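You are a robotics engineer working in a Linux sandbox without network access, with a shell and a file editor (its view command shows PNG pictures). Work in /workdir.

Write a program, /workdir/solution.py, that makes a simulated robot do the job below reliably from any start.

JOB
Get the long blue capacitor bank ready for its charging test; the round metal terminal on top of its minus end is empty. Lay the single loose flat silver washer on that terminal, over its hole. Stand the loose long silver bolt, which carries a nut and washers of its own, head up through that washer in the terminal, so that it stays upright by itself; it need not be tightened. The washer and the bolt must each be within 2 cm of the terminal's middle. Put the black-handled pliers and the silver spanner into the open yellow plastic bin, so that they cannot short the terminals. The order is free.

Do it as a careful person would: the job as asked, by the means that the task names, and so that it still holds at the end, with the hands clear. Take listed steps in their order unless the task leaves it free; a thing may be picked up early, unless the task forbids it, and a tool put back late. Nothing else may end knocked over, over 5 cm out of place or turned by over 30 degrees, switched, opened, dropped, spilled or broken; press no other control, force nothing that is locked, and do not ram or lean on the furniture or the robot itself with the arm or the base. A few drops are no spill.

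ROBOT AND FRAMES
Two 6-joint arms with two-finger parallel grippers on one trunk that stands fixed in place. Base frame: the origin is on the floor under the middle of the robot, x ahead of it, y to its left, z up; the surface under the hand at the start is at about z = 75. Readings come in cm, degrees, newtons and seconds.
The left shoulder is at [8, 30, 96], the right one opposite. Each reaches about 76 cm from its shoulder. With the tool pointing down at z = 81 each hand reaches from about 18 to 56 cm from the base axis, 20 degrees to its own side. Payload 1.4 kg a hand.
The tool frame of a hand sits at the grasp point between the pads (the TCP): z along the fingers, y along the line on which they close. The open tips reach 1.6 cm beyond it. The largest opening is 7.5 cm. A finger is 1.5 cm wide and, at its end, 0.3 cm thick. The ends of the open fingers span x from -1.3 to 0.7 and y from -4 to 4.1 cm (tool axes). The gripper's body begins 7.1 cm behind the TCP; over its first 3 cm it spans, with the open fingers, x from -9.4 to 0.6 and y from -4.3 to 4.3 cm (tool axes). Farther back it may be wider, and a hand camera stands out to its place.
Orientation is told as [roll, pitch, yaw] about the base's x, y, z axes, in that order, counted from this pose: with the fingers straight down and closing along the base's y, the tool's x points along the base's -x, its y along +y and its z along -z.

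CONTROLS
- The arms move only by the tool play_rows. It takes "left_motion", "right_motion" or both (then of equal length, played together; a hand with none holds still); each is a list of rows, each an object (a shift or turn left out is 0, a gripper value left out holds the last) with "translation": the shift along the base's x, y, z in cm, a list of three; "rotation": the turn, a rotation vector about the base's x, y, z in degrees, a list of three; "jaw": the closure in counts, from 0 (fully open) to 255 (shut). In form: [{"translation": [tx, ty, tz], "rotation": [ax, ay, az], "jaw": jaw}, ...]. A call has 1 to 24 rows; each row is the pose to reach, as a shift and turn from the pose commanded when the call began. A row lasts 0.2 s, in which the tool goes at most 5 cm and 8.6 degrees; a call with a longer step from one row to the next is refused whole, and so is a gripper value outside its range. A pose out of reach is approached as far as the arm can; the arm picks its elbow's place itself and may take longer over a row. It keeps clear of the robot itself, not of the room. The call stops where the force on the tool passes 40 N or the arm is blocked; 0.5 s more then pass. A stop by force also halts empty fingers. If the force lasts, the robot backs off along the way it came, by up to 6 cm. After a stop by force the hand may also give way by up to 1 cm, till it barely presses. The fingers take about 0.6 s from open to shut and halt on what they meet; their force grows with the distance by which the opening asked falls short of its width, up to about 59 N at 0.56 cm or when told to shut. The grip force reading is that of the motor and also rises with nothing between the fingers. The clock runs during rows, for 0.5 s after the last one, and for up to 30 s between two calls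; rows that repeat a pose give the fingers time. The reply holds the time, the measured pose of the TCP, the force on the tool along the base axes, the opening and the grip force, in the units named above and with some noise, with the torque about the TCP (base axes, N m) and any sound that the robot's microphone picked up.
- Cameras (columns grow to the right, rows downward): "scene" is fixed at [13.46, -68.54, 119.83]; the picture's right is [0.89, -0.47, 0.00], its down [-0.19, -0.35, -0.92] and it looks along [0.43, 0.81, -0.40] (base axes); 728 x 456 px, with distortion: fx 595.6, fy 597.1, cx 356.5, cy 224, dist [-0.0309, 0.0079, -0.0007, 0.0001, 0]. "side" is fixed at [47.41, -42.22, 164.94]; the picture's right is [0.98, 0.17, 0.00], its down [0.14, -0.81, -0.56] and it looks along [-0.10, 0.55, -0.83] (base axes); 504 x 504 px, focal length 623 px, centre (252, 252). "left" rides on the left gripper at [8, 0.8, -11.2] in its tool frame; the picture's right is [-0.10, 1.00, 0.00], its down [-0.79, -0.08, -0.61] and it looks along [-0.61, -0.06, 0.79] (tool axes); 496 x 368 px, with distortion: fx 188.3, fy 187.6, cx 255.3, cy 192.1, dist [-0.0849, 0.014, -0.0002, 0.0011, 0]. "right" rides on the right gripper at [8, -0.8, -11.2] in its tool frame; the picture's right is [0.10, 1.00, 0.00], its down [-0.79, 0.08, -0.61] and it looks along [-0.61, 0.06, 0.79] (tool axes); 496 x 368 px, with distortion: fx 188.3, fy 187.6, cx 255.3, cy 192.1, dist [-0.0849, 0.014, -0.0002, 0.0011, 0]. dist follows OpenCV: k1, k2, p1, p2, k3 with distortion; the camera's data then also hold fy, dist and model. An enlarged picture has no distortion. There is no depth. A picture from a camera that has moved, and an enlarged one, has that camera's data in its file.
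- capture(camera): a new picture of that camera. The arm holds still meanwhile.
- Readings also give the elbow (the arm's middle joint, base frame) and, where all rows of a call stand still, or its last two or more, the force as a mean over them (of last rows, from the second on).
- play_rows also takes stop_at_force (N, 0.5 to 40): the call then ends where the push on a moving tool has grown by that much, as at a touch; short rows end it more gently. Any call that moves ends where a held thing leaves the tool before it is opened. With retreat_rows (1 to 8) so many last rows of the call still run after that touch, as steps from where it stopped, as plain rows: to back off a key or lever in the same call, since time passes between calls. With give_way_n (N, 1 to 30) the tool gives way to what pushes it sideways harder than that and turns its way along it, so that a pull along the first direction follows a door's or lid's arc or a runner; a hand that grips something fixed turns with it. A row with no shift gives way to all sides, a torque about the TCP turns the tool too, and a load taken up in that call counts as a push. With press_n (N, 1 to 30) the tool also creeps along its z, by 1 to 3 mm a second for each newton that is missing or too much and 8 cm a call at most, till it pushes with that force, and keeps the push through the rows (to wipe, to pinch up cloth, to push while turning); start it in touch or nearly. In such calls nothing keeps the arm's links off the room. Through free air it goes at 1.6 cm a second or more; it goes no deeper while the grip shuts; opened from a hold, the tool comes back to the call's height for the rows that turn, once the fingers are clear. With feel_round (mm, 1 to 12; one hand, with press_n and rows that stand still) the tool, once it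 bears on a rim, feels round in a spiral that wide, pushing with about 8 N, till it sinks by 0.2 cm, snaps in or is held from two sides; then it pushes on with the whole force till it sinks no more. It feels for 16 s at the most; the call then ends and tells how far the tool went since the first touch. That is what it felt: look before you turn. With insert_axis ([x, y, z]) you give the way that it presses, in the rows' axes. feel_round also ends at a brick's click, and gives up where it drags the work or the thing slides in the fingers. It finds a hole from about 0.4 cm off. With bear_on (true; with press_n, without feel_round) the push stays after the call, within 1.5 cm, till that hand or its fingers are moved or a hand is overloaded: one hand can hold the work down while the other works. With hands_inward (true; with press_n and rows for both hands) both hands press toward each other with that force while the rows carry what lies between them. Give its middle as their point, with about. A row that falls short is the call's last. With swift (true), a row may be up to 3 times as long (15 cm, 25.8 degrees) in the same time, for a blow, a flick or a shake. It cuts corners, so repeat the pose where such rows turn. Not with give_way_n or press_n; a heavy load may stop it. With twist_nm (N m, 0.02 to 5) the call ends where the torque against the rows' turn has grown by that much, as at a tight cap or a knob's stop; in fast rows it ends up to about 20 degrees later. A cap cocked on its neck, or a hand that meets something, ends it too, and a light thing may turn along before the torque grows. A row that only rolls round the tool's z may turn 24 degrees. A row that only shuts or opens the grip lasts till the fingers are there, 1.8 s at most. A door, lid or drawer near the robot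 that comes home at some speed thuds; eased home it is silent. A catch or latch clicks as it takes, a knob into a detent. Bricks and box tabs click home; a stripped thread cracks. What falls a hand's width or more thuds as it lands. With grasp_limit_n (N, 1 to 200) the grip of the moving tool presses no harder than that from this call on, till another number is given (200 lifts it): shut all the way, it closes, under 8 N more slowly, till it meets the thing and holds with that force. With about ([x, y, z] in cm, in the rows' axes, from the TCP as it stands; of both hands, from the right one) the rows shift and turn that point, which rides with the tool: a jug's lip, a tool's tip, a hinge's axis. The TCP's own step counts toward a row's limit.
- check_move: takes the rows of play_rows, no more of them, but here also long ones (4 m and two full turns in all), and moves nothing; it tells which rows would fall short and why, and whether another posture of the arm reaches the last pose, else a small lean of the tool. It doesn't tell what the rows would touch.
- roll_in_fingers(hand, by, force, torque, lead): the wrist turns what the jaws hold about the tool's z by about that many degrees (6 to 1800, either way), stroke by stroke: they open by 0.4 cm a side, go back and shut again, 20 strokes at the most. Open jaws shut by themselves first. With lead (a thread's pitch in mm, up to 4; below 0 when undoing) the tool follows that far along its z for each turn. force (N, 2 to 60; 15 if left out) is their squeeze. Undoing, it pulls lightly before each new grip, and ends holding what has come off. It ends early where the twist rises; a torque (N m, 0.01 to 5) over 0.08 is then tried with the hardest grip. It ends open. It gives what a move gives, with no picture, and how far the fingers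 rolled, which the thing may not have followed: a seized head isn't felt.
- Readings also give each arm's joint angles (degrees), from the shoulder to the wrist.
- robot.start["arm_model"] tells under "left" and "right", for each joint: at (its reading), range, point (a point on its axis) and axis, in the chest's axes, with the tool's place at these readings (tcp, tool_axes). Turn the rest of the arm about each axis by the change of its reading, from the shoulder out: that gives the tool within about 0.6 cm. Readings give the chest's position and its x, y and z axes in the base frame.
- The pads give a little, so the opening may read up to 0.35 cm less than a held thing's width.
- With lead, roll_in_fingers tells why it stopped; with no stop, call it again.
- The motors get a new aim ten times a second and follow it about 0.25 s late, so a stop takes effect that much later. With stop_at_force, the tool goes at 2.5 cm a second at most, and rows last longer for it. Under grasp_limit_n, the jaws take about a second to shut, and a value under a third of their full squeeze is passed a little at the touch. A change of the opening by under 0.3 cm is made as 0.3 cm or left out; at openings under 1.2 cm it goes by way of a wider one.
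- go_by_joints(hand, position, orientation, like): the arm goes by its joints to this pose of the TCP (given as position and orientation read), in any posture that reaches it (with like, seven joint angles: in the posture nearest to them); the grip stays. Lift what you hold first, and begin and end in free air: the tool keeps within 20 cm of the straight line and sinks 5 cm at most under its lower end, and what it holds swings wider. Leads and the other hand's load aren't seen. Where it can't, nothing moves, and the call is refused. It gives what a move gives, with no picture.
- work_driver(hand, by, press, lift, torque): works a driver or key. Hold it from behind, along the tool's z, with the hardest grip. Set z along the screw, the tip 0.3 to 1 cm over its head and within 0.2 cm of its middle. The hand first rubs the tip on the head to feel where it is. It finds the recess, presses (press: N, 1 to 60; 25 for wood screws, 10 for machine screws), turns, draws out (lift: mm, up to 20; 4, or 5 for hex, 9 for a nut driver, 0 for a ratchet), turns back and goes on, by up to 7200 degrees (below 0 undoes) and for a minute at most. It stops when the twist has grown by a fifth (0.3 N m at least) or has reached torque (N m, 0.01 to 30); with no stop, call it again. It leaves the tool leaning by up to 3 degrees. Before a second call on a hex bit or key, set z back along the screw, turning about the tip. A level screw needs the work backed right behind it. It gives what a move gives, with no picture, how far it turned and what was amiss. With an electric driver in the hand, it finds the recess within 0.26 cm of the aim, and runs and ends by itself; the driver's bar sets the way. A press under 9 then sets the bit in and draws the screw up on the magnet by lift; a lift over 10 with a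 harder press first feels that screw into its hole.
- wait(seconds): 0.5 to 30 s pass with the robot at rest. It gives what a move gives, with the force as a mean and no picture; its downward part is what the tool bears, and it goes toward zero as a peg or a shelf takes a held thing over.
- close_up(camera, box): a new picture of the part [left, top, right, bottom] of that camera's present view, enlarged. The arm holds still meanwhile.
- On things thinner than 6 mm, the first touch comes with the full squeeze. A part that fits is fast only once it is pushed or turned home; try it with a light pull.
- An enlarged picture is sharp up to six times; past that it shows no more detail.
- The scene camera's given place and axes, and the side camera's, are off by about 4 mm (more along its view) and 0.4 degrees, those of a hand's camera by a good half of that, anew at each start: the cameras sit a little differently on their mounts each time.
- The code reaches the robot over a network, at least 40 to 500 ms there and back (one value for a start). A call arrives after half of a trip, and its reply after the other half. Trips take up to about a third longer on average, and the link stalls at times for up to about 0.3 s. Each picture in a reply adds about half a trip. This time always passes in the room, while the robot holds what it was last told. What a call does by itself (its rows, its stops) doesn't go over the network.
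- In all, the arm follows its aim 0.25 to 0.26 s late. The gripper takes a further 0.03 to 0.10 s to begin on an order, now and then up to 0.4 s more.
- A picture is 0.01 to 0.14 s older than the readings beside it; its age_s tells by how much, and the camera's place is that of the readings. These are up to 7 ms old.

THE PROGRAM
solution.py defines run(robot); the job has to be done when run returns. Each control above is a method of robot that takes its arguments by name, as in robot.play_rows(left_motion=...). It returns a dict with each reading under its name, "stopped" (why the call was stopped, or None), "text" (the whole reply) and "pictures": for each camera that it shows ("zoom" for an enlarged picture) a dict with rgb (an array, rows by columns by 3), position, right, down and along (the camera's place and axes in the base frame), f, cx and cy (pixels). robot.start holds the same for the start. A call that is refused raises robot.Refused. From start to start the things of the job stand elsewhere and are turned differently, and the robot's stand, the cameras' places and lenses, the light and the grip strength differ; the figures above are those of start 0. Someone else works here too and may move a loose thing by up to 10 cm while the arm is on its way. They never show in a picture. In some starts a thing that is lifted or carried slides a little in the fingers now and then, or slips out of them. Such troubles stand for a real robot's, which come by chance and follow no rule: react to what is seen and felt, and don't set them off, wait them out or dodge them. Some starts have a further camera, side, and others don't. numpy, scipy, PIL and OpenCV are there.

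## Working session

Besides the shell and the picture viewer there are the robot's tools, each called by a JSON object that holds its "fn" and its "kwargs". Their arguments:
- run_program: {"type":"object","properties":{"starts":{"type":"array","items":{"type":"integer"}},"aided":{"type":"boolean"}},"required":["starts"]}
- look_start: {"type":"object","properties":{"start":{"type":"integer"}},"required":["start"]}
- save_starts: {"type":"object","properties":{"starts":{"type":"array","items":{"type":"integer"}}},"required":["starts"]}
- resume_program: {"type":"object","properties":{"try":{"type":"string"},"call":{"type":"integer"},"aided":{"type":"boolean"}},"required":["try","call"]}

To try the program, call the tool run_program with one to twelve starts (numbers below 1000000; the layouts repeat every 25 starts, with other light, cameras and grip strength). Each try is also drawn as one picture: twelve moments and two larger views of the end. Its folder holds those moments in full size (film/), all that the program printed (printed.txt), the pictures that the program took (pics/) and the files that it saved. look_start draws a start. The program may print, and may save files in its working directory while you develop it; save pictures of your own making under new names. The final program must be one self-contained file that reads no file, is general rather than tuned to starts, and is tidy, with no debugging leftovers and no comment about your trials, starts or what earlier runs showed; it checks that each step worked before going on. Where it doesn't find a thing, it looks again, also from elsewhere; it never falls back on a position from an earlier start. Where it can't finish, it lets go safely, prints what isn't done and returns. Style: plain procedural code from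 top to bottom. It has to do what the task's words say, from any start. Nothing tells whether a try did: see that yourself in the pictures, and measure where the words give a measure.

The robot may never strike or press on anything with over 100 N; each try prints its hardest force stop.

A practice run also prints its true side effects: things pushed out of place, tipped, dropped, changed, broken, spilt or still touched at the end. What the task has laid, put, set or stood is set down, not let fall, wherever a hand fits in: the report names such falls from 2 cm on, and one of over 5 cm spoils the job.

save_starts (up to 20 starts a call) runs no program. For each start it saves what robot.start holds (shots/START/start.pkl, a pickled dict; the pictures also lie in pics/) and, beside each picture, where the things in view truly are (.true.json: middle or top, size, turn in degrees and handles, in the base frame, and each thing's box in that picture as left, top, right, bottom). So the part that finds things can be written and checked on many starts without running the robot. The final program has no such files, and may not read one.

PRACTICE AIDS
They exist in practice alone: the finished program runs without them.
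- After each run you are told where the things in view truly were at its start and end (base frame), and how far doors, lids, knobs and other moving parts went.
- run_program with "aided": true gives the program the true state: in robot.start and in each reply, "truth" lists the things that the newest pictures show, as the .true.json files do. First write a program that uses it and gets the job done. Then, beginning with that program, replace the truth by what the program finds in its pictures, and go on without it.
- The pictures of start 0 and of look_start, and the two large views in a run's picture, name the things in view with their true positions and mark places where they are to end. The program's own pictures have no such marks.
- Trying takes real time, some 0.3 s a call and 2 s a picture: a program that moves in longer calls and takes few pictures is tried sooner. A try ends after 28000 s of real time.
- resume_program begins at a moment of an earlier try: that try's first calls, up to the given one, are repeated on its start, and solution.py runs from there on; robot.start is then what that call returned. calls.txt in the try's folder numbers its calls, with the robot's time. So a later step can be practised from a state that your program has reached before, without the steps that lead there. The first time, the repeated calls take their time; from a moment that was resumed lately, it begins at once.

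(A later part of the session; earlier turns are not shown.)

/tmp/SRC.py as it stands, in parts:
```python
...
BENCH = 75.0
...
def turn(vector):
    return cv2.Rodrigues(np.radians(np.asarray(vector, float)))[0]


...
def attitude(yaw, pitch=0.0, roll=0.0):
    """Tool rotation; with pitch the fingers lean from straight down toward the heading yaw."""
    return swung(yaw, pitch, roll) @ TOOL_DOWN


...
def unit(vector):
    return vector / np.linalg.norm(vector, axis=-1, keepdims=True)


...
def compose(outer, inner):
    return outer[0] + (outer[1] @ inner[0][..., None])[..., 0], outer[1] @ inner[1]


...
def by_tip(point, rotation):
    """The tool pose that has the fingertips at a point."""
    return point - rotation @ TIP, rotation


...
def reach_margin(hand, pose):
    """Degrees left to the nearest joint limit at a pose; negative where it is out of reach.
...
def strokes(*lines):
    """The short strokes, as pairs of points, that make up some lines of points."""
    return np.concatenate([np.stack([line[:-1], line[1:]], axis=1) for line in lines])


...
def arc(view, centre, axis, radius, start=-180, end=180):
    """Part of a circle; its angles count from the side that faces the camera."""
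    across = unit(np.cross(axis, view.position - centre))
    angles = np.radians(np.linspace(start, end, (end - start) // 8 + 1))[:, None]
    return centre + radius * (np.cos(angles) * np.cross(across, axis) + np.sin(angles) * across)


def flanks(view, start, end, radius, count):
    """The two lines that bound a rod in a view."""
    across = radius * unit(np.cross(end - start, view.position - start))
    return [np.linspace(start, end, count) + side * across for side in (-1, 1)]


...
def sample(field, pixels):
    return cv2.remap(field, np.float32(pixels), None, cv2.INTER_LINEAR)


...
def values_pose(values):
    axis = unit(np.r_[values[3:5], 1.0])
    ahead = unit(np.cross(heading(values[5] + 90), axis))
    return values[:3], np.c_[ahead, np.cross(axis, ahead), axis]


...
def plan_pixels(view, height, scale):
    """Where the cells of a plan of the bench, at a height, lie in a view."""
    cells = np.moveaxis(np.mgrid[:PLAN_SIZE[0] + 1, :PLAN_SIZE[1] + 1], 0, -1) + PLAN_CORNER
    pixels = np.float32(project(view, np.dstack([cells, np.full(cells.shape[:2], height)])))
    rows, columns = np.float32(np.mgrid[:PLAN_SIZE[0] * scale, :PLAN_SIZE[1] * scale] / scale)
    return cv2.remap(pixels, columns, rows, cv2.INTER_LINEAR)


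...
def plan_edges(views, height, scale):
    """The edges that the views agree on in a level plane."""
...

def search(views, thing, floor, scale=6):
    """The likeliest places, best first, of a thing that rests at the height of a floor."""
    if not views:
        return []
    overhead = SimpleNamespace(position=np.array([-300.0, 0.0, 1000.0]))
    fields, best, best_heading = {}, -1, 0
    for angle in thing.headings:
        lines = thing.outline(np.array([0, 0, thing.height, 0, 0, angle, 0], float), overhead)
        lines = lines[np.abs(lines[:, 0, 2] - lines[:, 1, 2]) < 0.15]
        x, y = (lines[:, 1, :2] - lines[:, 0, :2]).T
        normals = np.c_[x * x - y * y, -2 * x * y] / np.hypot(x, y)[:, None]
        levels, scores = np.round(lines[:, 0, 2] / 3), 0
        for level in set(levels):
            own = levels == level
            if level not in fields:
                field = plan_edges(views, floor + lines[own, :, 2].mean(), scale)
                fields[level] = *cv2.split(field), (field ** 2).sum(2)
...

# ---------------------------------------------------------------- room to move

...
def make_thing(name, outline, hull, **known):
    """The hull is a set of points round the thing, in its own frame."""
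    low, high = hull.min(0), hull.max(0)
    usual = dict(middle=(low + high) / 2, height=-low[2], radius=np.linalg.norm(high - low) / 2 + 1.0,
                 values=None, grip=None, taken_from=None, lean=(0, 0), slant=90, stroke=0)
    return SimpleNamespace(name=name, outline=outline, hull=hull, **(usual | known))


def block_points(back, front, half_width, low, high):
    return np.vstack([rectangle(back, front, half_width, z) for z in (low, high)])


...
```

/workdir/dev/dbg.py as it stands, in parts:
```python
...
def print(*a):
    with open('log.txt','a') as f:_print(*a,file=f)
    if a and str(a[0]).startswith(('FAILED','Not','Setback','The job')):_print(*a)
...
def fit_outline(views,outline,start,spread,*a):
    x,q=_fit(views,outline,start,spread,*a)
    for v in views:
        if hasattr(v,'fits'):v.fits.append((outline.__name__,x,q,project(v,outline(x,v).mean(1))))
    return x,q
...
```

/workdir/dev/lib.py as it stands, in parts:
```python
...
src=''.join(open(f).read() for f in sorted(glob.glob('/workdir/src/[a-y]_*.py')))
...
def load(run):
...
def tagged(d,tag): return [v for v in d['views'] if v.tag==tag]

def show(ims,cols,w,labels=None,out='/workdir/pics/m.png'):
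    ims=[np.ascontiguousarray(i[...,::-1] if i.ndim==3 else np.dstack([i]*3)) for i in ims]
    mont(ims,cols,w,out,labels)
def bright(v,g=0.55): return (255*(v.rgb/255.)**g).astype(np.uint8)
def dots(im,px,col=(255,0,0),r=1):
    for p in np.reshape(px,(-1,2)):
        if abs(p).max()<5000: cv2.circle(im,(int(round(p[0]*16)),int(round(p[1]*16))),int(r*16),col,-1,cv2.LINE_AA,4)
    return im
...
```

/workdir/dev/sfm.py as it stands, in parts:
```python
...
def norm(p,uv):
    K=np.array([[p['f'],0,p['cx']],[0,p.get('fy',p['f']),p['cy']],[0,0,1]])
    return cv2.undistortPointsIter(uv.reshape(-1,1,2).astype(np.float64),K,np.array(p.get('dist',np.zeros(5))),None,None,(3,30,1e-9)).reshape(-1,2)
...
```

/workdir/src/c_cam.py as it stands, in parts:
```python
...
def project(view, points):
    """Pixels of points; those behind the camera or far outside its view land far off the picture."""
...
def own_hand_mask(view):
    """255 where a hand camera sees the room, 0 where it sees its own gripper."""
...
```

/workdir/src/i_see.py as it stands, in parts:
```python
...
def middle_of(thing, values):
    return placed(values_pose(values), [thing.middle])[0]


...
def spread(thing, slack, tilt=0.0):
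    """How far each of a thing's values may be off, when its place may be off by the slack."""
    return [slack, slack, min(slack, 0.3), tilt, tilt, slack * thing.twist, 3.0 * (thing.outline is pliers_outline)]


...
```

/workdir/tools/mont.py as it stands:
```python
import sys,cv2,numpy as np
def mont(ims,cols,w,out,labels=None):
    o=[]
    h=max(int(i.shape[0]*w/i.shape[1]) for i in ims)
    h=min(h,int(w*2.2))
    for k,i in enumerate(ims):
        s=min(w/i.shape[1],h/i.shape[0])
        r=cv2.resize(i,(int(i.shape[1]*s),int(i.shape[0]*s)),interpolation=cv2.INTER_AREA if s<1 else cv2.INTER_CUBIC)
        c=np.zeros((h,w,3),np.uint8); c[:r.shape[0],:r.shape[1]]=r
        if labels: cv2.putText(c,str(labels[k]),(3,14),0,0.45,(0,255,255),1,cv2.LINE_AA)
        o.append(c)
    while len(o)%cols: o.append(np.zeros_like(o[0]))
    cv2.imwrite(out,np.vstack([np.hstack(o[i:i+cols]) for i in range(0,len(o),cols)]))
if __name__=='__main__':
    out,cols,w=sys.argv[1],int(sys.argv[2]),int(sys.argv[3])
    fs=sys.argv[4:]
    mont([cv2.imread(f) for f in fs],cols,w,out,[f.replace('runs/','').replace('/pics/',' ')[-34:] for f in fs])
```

View /workdir/pics/m.png

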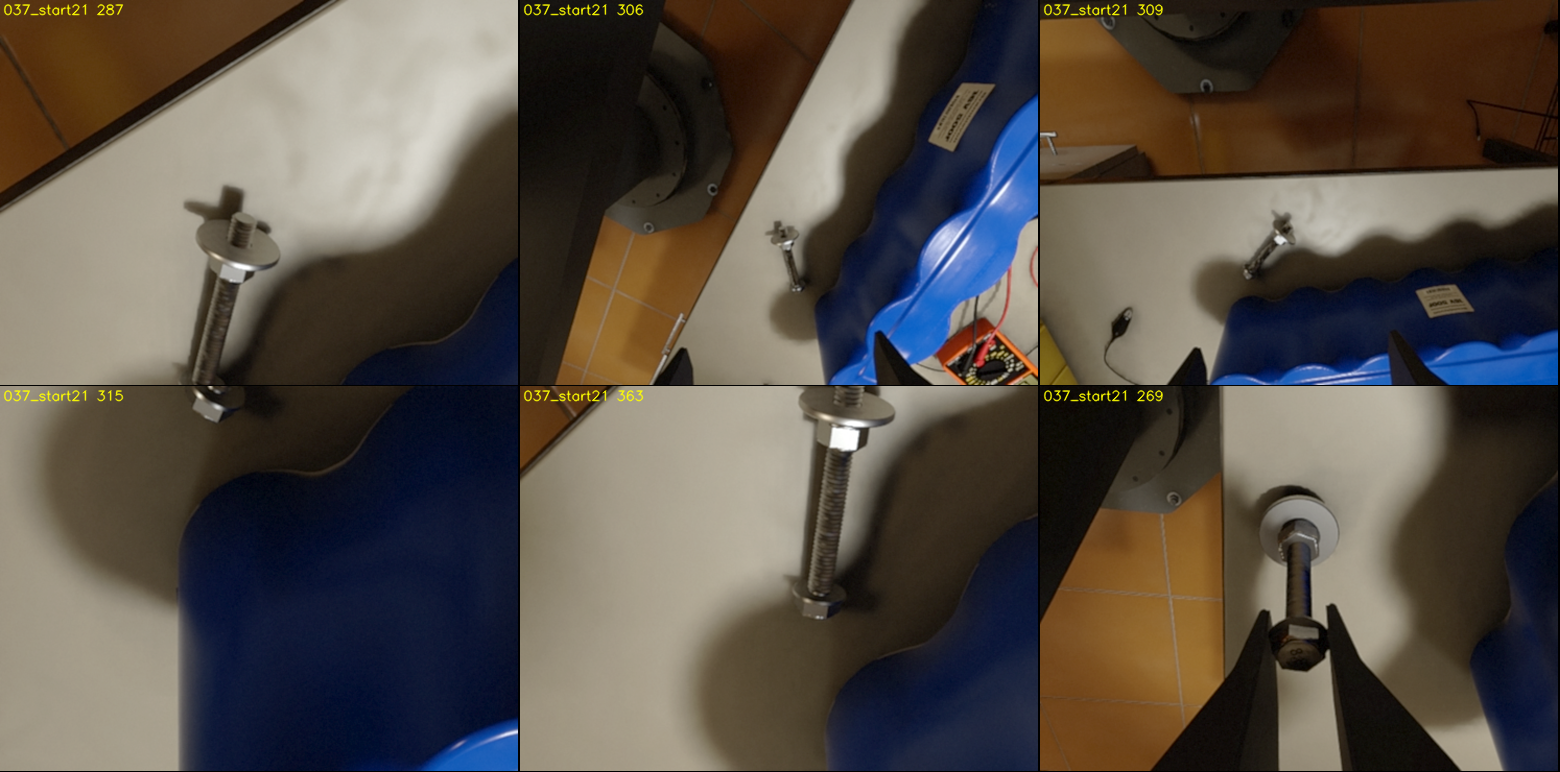

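```bash
cd /workdir && cat > /tmp/f1.py <<'E'
exec(open('/workdir/dev/lib.py').read())
hands,st,_=pickle.load(open('runs/037_start21/washer.pkl','rb'))
h=hands[0]
print(h.limits,h.zeros,h.pivots,h.links,h.wrist,h.offsets)
print({k:v[0] for k,v in st['things'].items()})
# reach margins for take (pitch 45, yaw) and stand (pitch -50, yaw) at some spots
for spot in [(33,5),(38,5),(43,5),(33,-3),(43,10),(33,20)]:
  for h in hands:
    print(spot,h.name)
    yaws=np.arange(-180,180,20)
    print(' yaw ',*['%4d'%y for y in yaws])
    for p,z in ((0,75.3),(45,75.3),(50,75.3),(-45,79),(-50,79),(-60,79),(-70,79)):
        print(' %4d'%p,*['%4d'%reach_margin(h,by_tip(np.array([*spot,z]),attitude(y,p))) for y in yaws])
E
python3 /tmp/f1.py
```

```text
[[-148.    173.  ]
 [ -88.    118.  ]
 [  25.77  175.  ]
 [ -88.     88.  ]
 [   2.    178.  ]
 [-118.    118.  ]] [  0.01   0.    13.77 166.24  89.99   0.01] [[  6.    30.01  91.9 ]
 [  8.    30.02  95.99]
 [ 11.61  30.04 122.14]
 [ 34.95  30.17 112.59]
 [ 38.98  30.19 105.23]
 [ 35.06  30.15 101.66]] [26.4  25.22  7.4 ] [ -4.39   0.01 -16.63] [-0.24 -0.52 -0.38  3.21  0.58  1.08]
{'bank': array([ 38.33,  30.06,  75.  ,   0.  ,   0.  , 278.  ,   0.  ]), 'bin': array([ 48.23, -17.2 ,  74.63,   0.  ,   0.  , 179.58,   0.  ]), 'terminal': array([40.82, 13.43, 89.49,  0.  ,  0.  ,  0.  ,  0.  ]), 'spanner': array([ 47.9 , -19.  ,  74.98,   0.  ,   0.  ,   0.17,   0.  ]), 'pliers': array([ 51.03, -16.13,  75.9 ,   0.  ,   0.  ,   0.67,   6.52]), 'washer': array([40.85, 13.39, 89.74,  0.  ,  0.  ,  0.  ,  0.  ]), 'bolt': array([28.83, 20.  , 75.  ,  0.  ,  0.  ,  0.  ,  0.  ])}
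(33, 5) left
 yaw  -180 -160 -140 -120 -100  -80  -60  -40  -20    0   20   40   60   80  100  120  140  160
    0  -12    8   28   27   25   24   23   23   23   24   26   27   22    1  -19  -42  -58  -35
   45  -36  -20    0   25   34   32   25   24   28   36   32   16   -7  -25  -39  -51  -60  -49
   50  -39  -25   -5   21   35   29   21   20   24   34   33   11  -12  -29  -42  -53  -61  -50
  -45   -1   28   24   16   -4  -25  -27  -27  -26  -23    4   19   27   18  -11  -39  -57  -30
  -50   -1   30   23   11  -12  -28  -30  -30  -29  -26   -2   18   26   20  -12  -40  -58  -31
  -60   -4   28   21    0  -30  -34  -36  -36  -35  -33  -19   10   25   21  -16  -44  -58  -36
  -70  -12   19   15  -16  -37  -41  -42  -42  -42  -39  -35   -3   22   17  -25  -48  -60  -43
(33, 5) right
 yaw  -180 -160 -140 -120 -100  -80  -60  -40  -20    0   20   40   60   80  100  120  140  160
    0   -4  -25  -48  -53  -31   -9   11   18   16   14   12   11   10   11   13   15   17   16
   45  -27  -42  -55  -57  -45  -31  -14    8   21   27   31   33   33   32   29   23   14   -9
   50  -31  -44  -55  -57  -46  -34  -24    3   21   28   32   35   35   33   30   24   10  -13
  -45    4  -23  -47  -53  -29   -2   23   12  -17  -24  -29  -31  -31  -30  -26  -20    8   20
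  -50    4  -24  -48  -54  -31   -3   23   11  -20  -28  -32  -34  -35  -33  -30  -23    3   19
  -60    1  -30  -51  -55  -36   -8   22    5  -27  -35  -39  -41  -41  -40  -37  -30  -18   18
  -70   -5  -38  -54  -57  -43  -17   21  -17  -36  -43  -46  -48  -48  -47  -44  -38  -27   15
(38, 5) left
 yaw  -180 -160 -140 -120 -100  -80  -60  -40  -20    0   20   40   60   80  100  120  140  160
    0  -19    2   23   23   21   20   19   18   19   20   21   23   25    6  -14  -37  -59  -41
   45  -39  -24   -4   20   30   34   36   33   35   35   31   25    0  -20  -35  -48  -60  -52
   50  -41  -28   -9   16   30   36   32   28   31   36   31   21   -5  -24  -38  -50  -60  -53
  -45  -12   17   22   13  -19  -24  -26  -27  -27  -24  -19   12   22   22   -7  -35  -59  -39
  -50  -13   18   22   10  -22  -27  -30  -31  -30  -27  -22    7   21   23   -8  -36  -59  -40
  -60  -18   19   20   -3  -29  -34  -36  -37  -36  -34  -29   -6   19   25  -12  -40  -60  -44
  -70  -27   18   17  -28  -36  -40  -43  -43  -43  -41  -37  -29   15   17  -22  -45  -60  -49
(38, 5) right
 yaw  -180 -160 -140 -120 -100  -80  -60  -40  -20    0   20   40   60   80  100  120  140  160
    0   -9  -31  -53  -48  -26   -4   15   13   10    7    4    2    3    4    7   10   13   11
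   45  -31  -45  -57  -54  -41  -27  -16   10   19   25   29   30   30   28   24   18    9  -18
   50  -34  -47  -58  -55  -43  -30  -20    9   19   26   30   32   32   30   25   18    5  -22
  -45   -4  -30  -53  -48  -25    2   17    0  -19  -26  -30  -31  -31  -29  -25  -17    4   19
  -50   -5  -32  -54  -49  -26    1   17   -9  -22  -29  -33  -35  -35  -33  -28  -20    2   19
  -60   -9  -37  -56  -51  -31   -2   15  -15  -29  -36  -40  -42  -41  -40  -35  -28  -12   18
  -70  -19  -44  -58  -54  -39  -11   13  -25  -38  -44  -47  -48  -48  -47  -43  -36  -21   14
(43, 5) left
 yaw  -180 -160 -140 -120 -100  -80  -60  -40  -20    0   20   40   60   80  100  120  140  160
    0  -24   -2   18   19   17   15   13   13   13   14   16   18   20   10  -10  -32  -55  -46
   45  -41  -26   -8   16   25   30   33   35   34   32   28   22    5  -15  -32  -45  -57  -54
   50  -44  -30  -12   12   25   31   35   36   36   33   29   22    1  -19  -35  -47  -58  -55
  -45  -20    7   20    9  -17  -23  -26  -27  -27  -25  -20  -12   15   24   -4  -31  -55  -45
  -50  -22    7   20    6  -20  -26  -29  -31  -30  -28  -23  -15   14   25   -5  -32  -55  -46
  -60  -27    6   18  -12  -27  -33  -36  -37  -37  -35  -31  -22   11   24   -9  -37  -56  -49
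  -70  -36    0   16  -25  -35  -40  -43  -44  -43  -42  -38  -31    0   17  -19  -43  -57  -53
(43, 5) right
 yaw  -180 -160 -140 -120 -100  -80  -60  -40  -20    0   20   40   60   80  100  120  140  160
    0  -14  -36  -58  -43  -21    0    9    5   -4   -4   -4   -4   -4   -4   -4    2    7    6
   45  -34  -48  -60  -51  -38  -24  -13    6   16   22   26   27   27   24   19   11   -7  -20
   50  -37  -49  -60  -52  -40  -28  -17    4   17   24   28   29   28   26   20   11  -10  -24
  -45  -11  -36  -58  -44  -21    6    9   -9  -20  -27  -30  -32  -31  -28  -23  -14   -4   16
  -50  -13  -38  -58  -45  -22    5    8  -12  -23  -30  -34  -35  -35  -32  -27  -17   -4   17
  -60  -18  -42  -59  -48  -28    2    6  -18  -31  -37  -41  -42  -42  -39  -34  -25   -6   17
  -70  -28  -48  -60  -52  -36   -5    0  -28  -40  -45  -48  -49  -48  -47  -43  -34  -14   14
(33, -3) left
 yaw  -180 -160 -140 -120 -100  -80  -60  -40  -20    0   20   40   60   80  100  120  140  160
    0   -5   15   21   19   17   16   15   15   16   18   20   22   13   -7  -29  -51  -49  -27
   45  -29  -11   11   26   31   35   36   36   34   30   25    8  -13  -30  -44  -56  -56  -43
   50  -32  -15    7   26   32   36   34   35   35   31   25    4  -17  -33  -46  -56  -56  -45
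  -45    5   23   13  -16  -22  -26  -27  -27  -25  -21   -6   16   25    1  -26  -51  -48  -23
  -50    4   23   12  -19  -25  -29  -31  -30  -29  -24  -17   14   25    0  -28  -52  -49  -25
  -60    2   22    4  -26  -32  -36  -37  -37  -35  -31  -24   11   24   -3  -33  -53  -52  -30
  -70   -4   20  -15  -34  -40  -42  -43  -43  -42  -39  -33   -3   17  -11  -40  -55  -55  -38
(33, -3) right
 yaw  -180 -160 -140 -120 -100  -80  -60  -40  -20    0   20   40   60   80  100  120  140  160
    0  -11  -33  -55  -45  -22    0   20   24   23   21   20   20   20   20   22   23   25   10
   45  -34  -47  -59  -53  -40  -26   -8   14   29   34   36   31   33   36   32   27    3  -18
   50  -37  -49  -59  -54  -43  -30  -13   10   29   35   32   27   28   35   33   26   -1  -22
  -45    0  -29  -55  -43  -16   12   25   17   -4  -26  -30  -31  -31  -29  -25    5   20   28
  -50   -1  -30  -55  -44  -18   13   25   15  -13  -30  -33  -34  -34  -32  -28    0   19   28
  -60   -4  -35  -57  -47  -22   13   23    4  -31  -36  -39  -41  -40  -38  -34  -17   16   25
  -70  -12  -42  -58  -51  -31    9   21  -11  -38  -43  -46  -47  -47  -45  -42  -35    4   15
(43, 10) left
 yaw  -180 -160 -140 -120 -100  -80  -60  -40  -20    0   20   40   60   80  100  120  140  160
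    0  -30   -8   12   22   21   19   17   17   17   17   19   20   22   16   -4  -26  -48  -52
   45  -45  -31  -14    7   26   31   35   37   37   35   32   26   12  -10  -28  -42  -54  -57
   50  -47  -35  -19    3   26   32   36   33   32   36   33   27    7  -15  -31  -44  -55  -58
  -45  -27    1   26   16   -3  -21  -25  -27  -27  -26  -22   -7   15   25    6  -22  -48  -52
  -50  -28    1   25   15  -18  -25  -29  -30  -31  -29  -25  -18   14   24    5  -24  -48  -52
  -60  -33   -1   24   12  -25  -32  -35  -37  -37  -35  -32  -25    9   23    3  -29  -50  -54
  -70  -41   -9   19   -3  -33  -39  -42  -43  -43  -42  -39  -34   -7   18   -3  -37  -53  -57
(43, 10) right
 yaw  -180 -160 -140 -120 -100  -80  -60  -40  -20    0   20   40   60   80  100  120  140  160
    0  -10  -32  -54  -47  -26   -4   -4   -4   -4   -4   -4   -4   -4   -4   -4   -4   -4    0
   45  -30  -45  -58  -53  -40  -25  -15   -4    9   17   22   23   23   21   16    6   -4  -18
   50  -34  -47  -58  -54  -43  -29  -19   -4    9   19   23   25   25   23   17    6   -6  -22
  -45   -8  -33  -54  -48  -26    0    5   -6  -18  -26  -30  -32  -31  -29  -24  -16   -4    9
  -50   -9  -35  -55  -49  -28   -1    4   -8  -21  -29  -33  -35  -35  -33  -28  -19   -4    9
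  -60  -15  -39  -56  -51  -33   -6    2  -14  -29  -37  -41  -42  -42  -40  -36  -27   -9    9
  -70  -24  -46  -58  -54  -41  -16   -2  -23  -38  -45  -48  -49  -49  -47  -44  -36  -18    8
(33, 20) left
 yaw  -180 -160 -140 -120 -100  -80  -60  -40  -20    0   20   40   60   80  100  120  140  160
    0  -37  -14    7   28   34   33   32   31   31   31   32   33   34   28    7  -14  -38  -61
   45  -51  -40  -26   -8   14   28   15    7    5    8   16   29   14   -8  -25  -39  -50  -62
   50  -53  -42  -30  -13    9   28   13    3    0    4   14   29    8  -13  -29  -41  -52  -62
  -45  -26    7   34   31   26   16    6    0   -2    0    7   18   26   32   32    6  -27  -61
  -50  -26    9   35   31   24   11    0   -6   -9   -6    1   13   25   31   33    7  -28  -61
  -60  -29   11   30   28   16    0  -11  -21  -25  -20  -10    2   18   29   28    8  -35  -71
  -70  -49    9   22   26    5  -10  -25  -40  -41  -40  -23   -9    7   27   20    5  -56 -161
(33, 20) right
 yaw  -180 -160 -140 -120 -100  -80  -60  -40  -20    0   20   40   60   80  100  120  140  160
    0   -4  -17  -38  -60  -41  -20   -4   -4   -4   -4   -4   -4   -4   -4   -4   -4   -4   -4
   45  -20  -35  -49  -61  -50  -36  -23  -11   -4    7   15   19   21   20   17    9   -4   -7
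   50  -25  -37  -50  -61  -51  -39  -27  -14   -4    8   17   21   23   22   18   11   -4  -10
  -45    9  -16  -40  -60  -43  -20    6   -4   -9  -20  -27  -31  -32  -31  -28  -22  -12   -4
  -50   10  -18  -41  -60  -44  -22    5   -4  -12  -24  -31  -34  -35  -35  -32  -26  -15   -4
  -60    8  -24  -45  -61  -47  -28    1   -4  -19  -32  -38  -41  -43  -42  -39  -34  -23   -4
  -70    2  -33  -50  -61  -51  -36   -6   -4  -29  -41  -46  -49  -50  -49  -47  -42  -32   -8
```

```bash
cd /workdir && cat > /tmp/f2.py <<'E'
exec(open('/workdir/dev/lib.py').read())
ims=[]
for r in ['037_start21','036_start9']:
    d=load(r);vs=tagged(d,'survey')[:20]
    st=[]
    for v in vs:
        px=plan_pixels(v,75.1,12);m=sample(np.float32(cv2.erode(own_hand_mask(v),None,borderValue=0)>0),px)
        im=sample(bright(v,.7),px).astype(float);im[m<.9]=np.nan;st.append(im)
    im=np.nan_to_num(np.nanmedian(st,0)).astype(np.uint8)[::-1,::-1].copy()
    for x in range(20,74,10):cv2.putText(im,str(x),(2,int((74-x)*12)),0,.5,(255,0,0),1)
    for y in range(-40,65,10):cv2.putText(im,str(y),(int((65-y)*12),690),0,.5,(255,0,0),1)
    ims.append(im)
show(ims,1,1380)
E
python3 /tmp/f2.py 2>/dev/null
```

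```text
(no output)
```

View /workdir/pics/m.png

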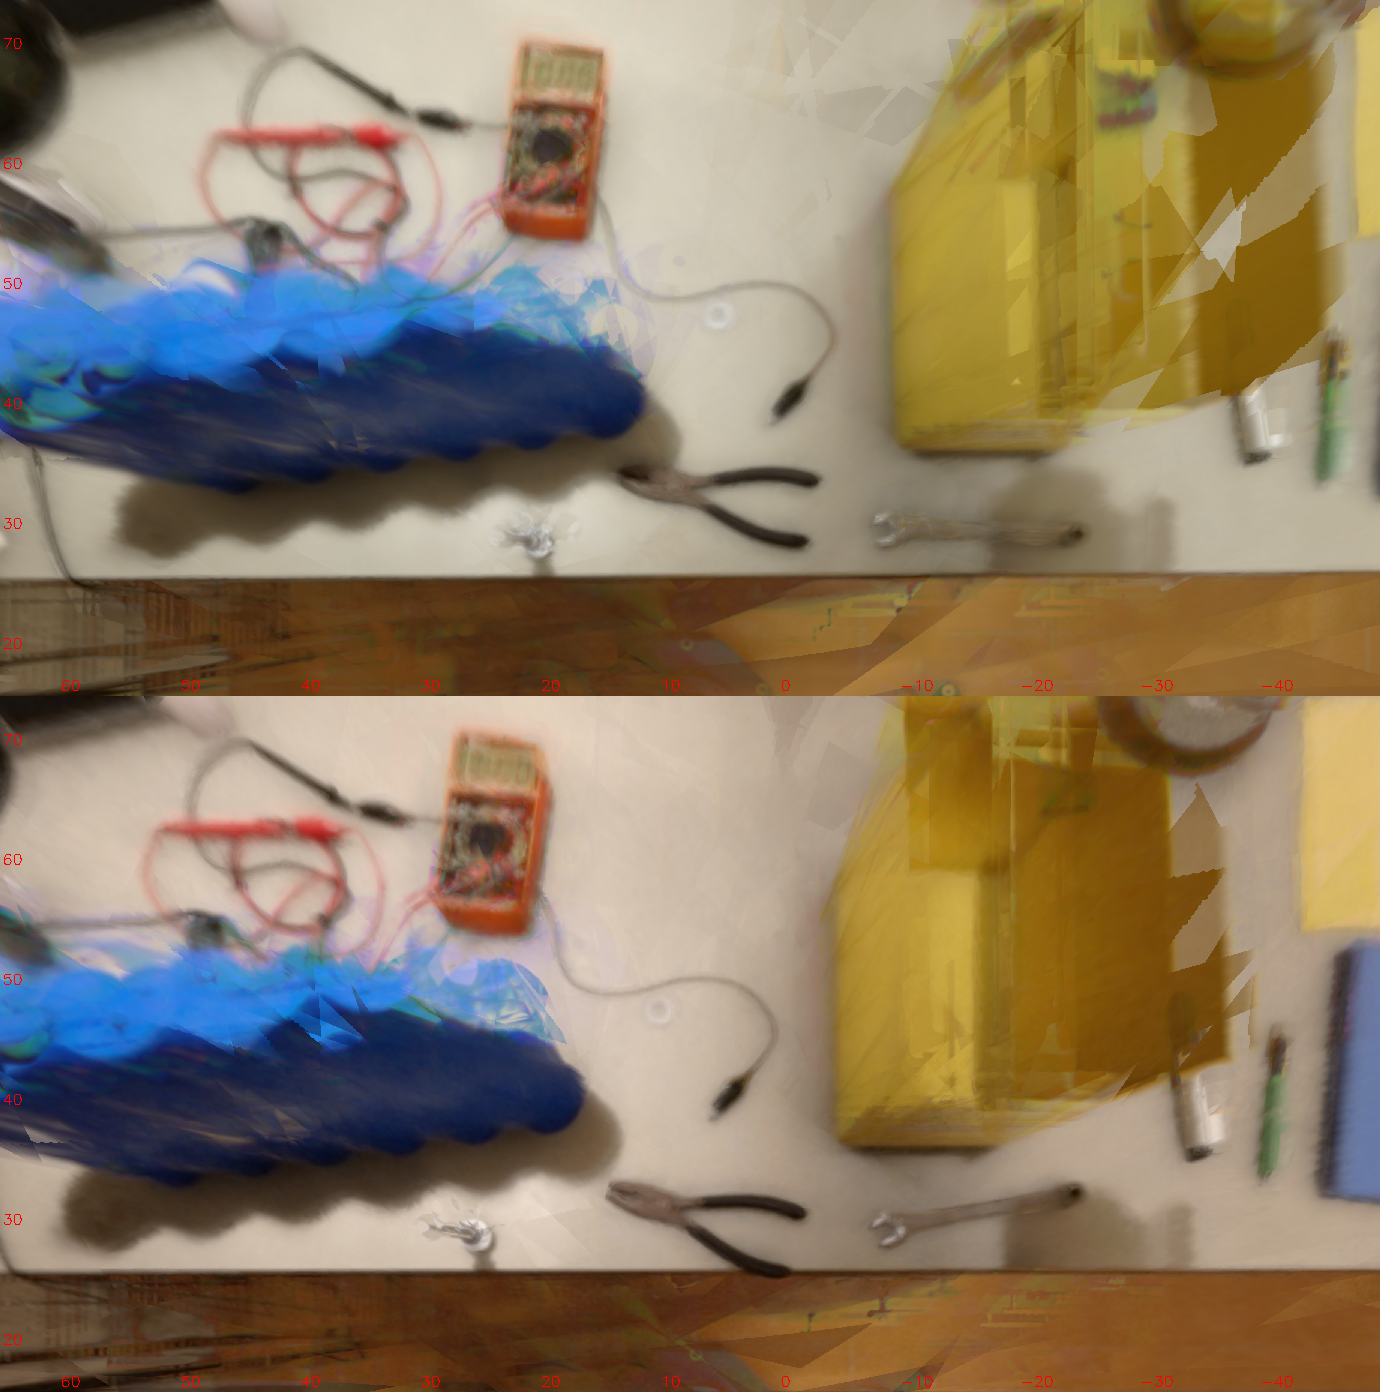

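```bash
cd /workdir && cat > /tmp/f3.py <<'E'
exec(open('/workdir/dev/lib.py').read())
import time
LYING=(np.array([6.08,0,.55]),turn([0,-95.2,0]))
def fallen_outline(values,view):
    tip,rot=compose(values_pose(values),LYING);axis=rot[:,2]
    return strokes(arc(view, tip + 0.92 * axis, axis, 1.36, -104, 104), arc(view, tip + 0.66 * axis, axis, 1.36, -104, 104),
                   *flanks(view, tip + 2.4 * axis, tip + 5.6 * axis, 0.38, 16),
                   arc(view, tip + 6.1 * axis, axis, 0.88, -96, 96), arc(view, tip + 6.7 * axis, axis, 0.66, -88, 88))
def fallen_outline0(values,view):
    tip,rot=compose(values_pose(values),LYING);axis=rot[:,2]
    return strokes(arc(view, tip + 0.92 * axis, axis, 1.36, -136, 136), arc(view, tip + 0.66 * axis, axis, 1.36, -48, 48),
                   *flanks(view, tip + 2.4 * axis, tip + 4.8 * axis, 0.38, 12),
                   arc(view, tip + 6.16 * axis, axis, 0.88, -96, 96), arc(view, tip + 6.7 * axis, axis, 0.66, 120, 240))
d=load('037_start21');V={v.call:v for v in d['views']}
ims=[];lab=[]
for o in (fallen_outline,fallen_outline0):
    th=make_thing('f',o,block_points(-.7,6.1,1.36,-.88,1.85),headings=range(0,360,6),twist=12)
    for a,b in ((306,309),(318,321),(342,345)):
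        t=time.time();g=search([V[a],V[b]],th,BENCH);print(a,'%.1f'%(time.time()-t),[x[[0,1,5]] for x in g[:3]])
    g=search([V[306],V[309]],th,BENCH)[0]
    for c in (287,363,306):
        v=V[c];x,q=fit_outline([v],o,g,spread(th,.5));print(c,x,q,middle_of(th,x))
        ims.append(dots(bright(v,.7),project(v,o(x,v).mean(1))));lab.append('%d %.2f'%(c,q))
show(ims,3,520,lab)
E
python3 /tmp/f3.py
```

```text
306 3.5 [array([20.67, 11.83,  0.  ]), array([23.83, 24.83, 96.  ]), array([ 23.17,   4.17, 180.  ])]
318 3.5 [array([ 64.83,  20.5 , 264.  ]), array([ 26.5 , -10.33, 186.  ]), array([ 16.17,   2.17, 180.  ])]
342 3.5 [array([64.67, 15.83, 84.  ]), array([ 19.83,  10.67, 288.  ]), array([ 36.,  14., 312.])]
287 [20.16 13.7  75.78  0.    0.    1.1   0.  ] 0.3400256428421724 [22.86 13.75 76.27]
363 [20.83 11.41 75.51  0.    0.    1.24  0.  ] 0.5227714674477627 [23.53 11.47 75.99]
306 [20.84 11.86 75.63  0.    0.    1.68  0.  ] 0.17526473725195962 [23.53 11.94 76.11]
306 3.5 [array([23.83, 24.83, 96.  ]), array([20.67, 11.5 ,  6.  ]), array([ 19.,  -9., 180.])]
318 3.5 [array([ 26.83, -10.83, 180.  ]), array([ 65.  ,  20.33, 264.  ]), array([ 57.83,  33.83, 138.  ])]
342 3.5 [array([65.  , 15.83, 84.  ]), array([ 19.17,  10.33, 300.  ]), array([ 36.5,  14.5, 312. ])]
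287 [23.84 24.85 75.87  0.    0.   96.12  0.  ] 0.0 [23.55 27.54 76.35]
363 [23.82 24.86 75.89  0.    0.   96.06  0.  ] 0.0 [23.53 27.54 76.37]
306 [23.61 24.56 75.7   0.    0.   89.75  0.  ] 0.1127521537867606 [23.63 27.26 76.18]
```

View /workdir/pics/m.png

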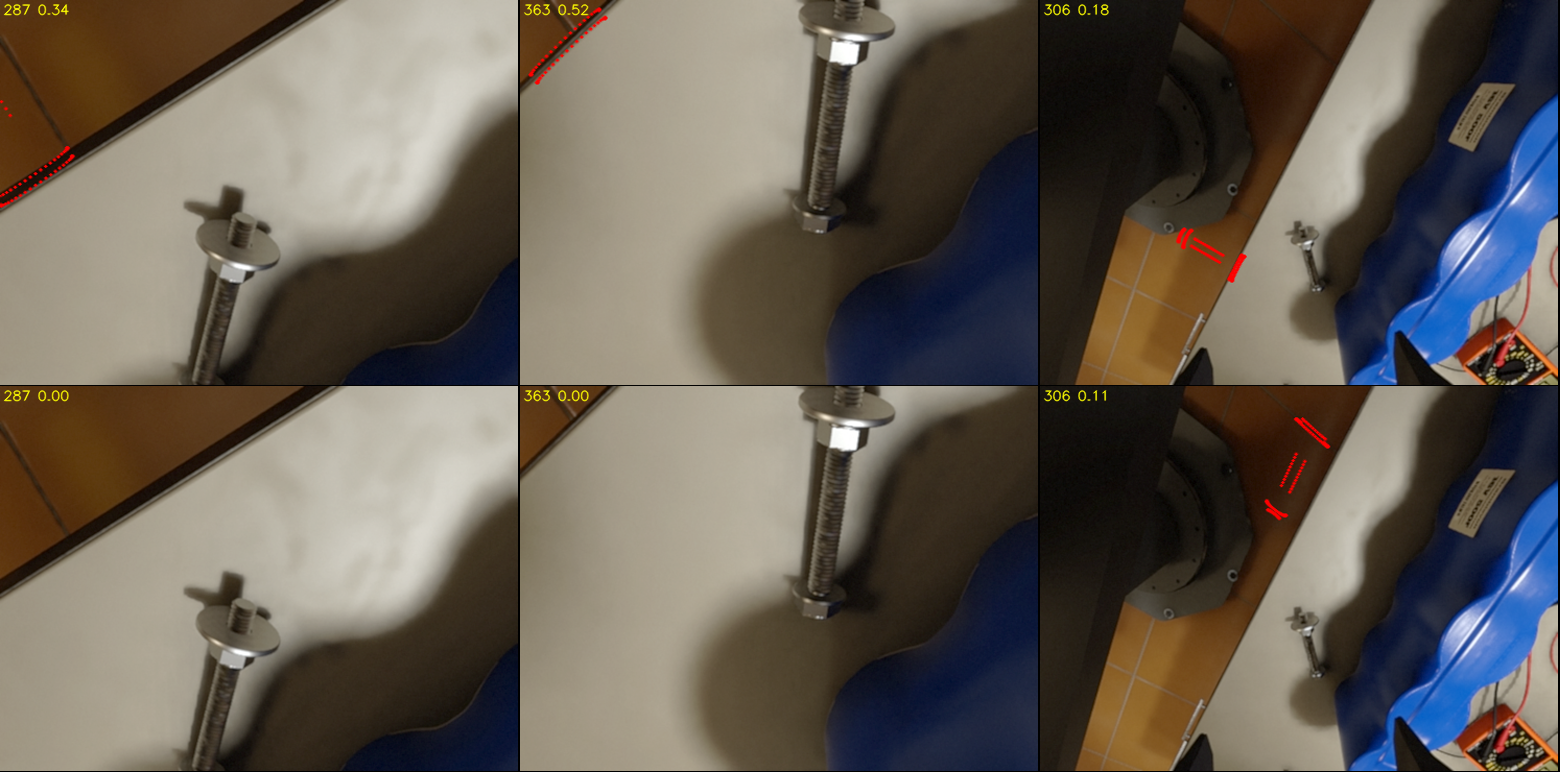

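```bash
cd /workdir && ls runs/026_start0/ && cat > /tmp/f3.py <<'E'
exec(open('/workdir/dev/lib.py').read())
import time
s=src[src.index('def search('):src.index('# ---------------------------------------------------------------- room to move')]
s=s.replace("lines = lines[np.abs(lines[:, 0, 2] - lines[:, 1, 2]) < 0.15]","lines = lines[np.abs(unit(lines[:, 0] - lines[:, 1])[:, 2]) < LIM]")
exec(s)
LYING=(np.array([6.08,0,.55]),turn([0,-95.2,0]))
def fallen_outline(values,view):
    tip,rot=compose(values_pose(values),LYING);axis=rot[:,2]
    sides=[l for a,b,r,n in ((0.05,0.55,.38,4),(1.3,1.85,.7,4),(2.1,5.8,.38,22),(6.3,6.75,.68,4)) for l in flanks(view,tip+a*axis,tip+b*axis,r,n)]
    return strokes(*sides,arc(view, tip + 0.92 * axis, axis, 1.36, -104, 104), arc(view, tip + 0.66 * axis, axis, 1.36, -104, 104),
                   arc(view, tip + 6.1 * axis, axis, 0.88, -96, 96), arc(view, tip + 6.75 * axis, axis, 0.66, -88, 88))
d=load('037_start21');V={v.call:v for v in d['views']}
ims=[];lab=[]
o=fallen_outline
th=make_thing('f',o,block_points(-.7,6.1,1.36,-.88,1.85),headings=range(0,360,6),twist=12)
for LIM in (0.12,0.3,0.5):
    for a,b in ((306,309),(318,321),(342,345)):
        t=time.time();g=search([V[a],V[b]],th,BENCH);print(LIM,a,'%.1f'%(time.time()-t),[x[[0,1,5]].round().tolist() for x in g[:5]])
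g=np.array([34.3,14.8,75.88,0,0,133,0])
for c in (287,363,306,309):
    v=V[c];x,q=fit_outline([v],o,g,spread(th,.5));print(c,x,q,middle_of(th,x))
    ims.append(dots(bright(v,.7),project(v,o(x,v).mean(1))));lab.append('%d %.2f'%(c,q))
for a,b in ((306,309),(342,345)):
    f=plan_edges([V[a],V[b]],76.1,12);ims.append(np.uint8(np.clip(np.linalg.norm(f,axis=2)*400,0,255))[0:330,560:1000]);lab.append('')
show(ims,3,520,lab)
E
python3 /tmp/f3.py
```

```text
calls.txt
film
film.png
log.pkl
log.txt
mapped.pkl
pics
pliers.pkl
printed.txt
solution.py
spanner.pkl
washer.pkl
0.12 306 3.3 [[26.0, -3.0, 96.0], [57.0, 22.0, 354.0], [19.0, 26.0, 180.0], [44.0, 5.0, 132.0], [51.0, 30.0, 330.0]]
0.12 318 3.3 [[20.0, -11.0, 180.0], [17.0, -11.0, 180.0], [20.0, 2.0, 180.0], [48.0, 30.0, 318.0], [52.0, 27.0, 138.0]]
0.12 342 3.3 [[19.0, -18.0, 180.0], [41.0, -36.0, 192.0], [37.0, -37.0, 12.0], [22.0, -18.0, 180.0], [51.0, -9.0, 180.0]]
0.3 306 3.3 [[34.0, 15.0, 138.0], [26.0, -2.0, 96.0], [58.0, 22.0, 354.0], [25.0, 2.0, 276.0], [57.0, 22.0, 354.0]]
0.3 318 3.3 [[20.0, -11.0, 180.0], [17.0, -11.0, 180.0], [20.0, 2.0, 180.0], [16.0, 2.0, 180.0], [50.0, 1.0, 90.0]]
0.3 342 3.3 [[41.0, -37.0, 186.0], [36.0, -37.0, 6.0], [19.0, -18.0, 180.0], [22.0, -18.0, 180.0], [65.0, 22.0, 264.0]]
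0.5 306 3.3 [[34.0, 15.0, 138.0], [24.0, 25.0, 96.0], [36.0, 36.0, 282.0], [19.0, -9.0, 180.0], [31.0, 18.0, 312.0]]
0.5 318 3.3 [[20.0, -11.0, 180.0], [17.0, -11.0, 180.0], [65.0, 20.0, 264.0], [16.0, 2.0, 180.0], [27.0, -10.0, 180.0]]
0.5 342 3.4 [[65.0, 16.0, 84.0], [37.0, -37.0, 12.0], [65.0, 22.0, 264.0], [41.0, -37.0, 186.0], [65.0, 21.0, 264.0]]
287 [ 33.95  14.81  76.27   0.     0.   136.31   0.  ] 0.4393458894815909 [31.99 16.67 76.75]
363 [ 34.29  14.87  75.49   0.     0.   136.67   0.  ] 0.4402806908707249 [32.32 16.72 75.98]
306 [ 34.04  14.69  76.23   0.     0.   136.76   0.  ] 0.2905744005386338 [32.08 16.54 76.71]
309 [ 34.07  14.74  75.44   0.     0.   140.76   0.  ] 0.23521318474403757 [31.98 16.45 75.93]
```

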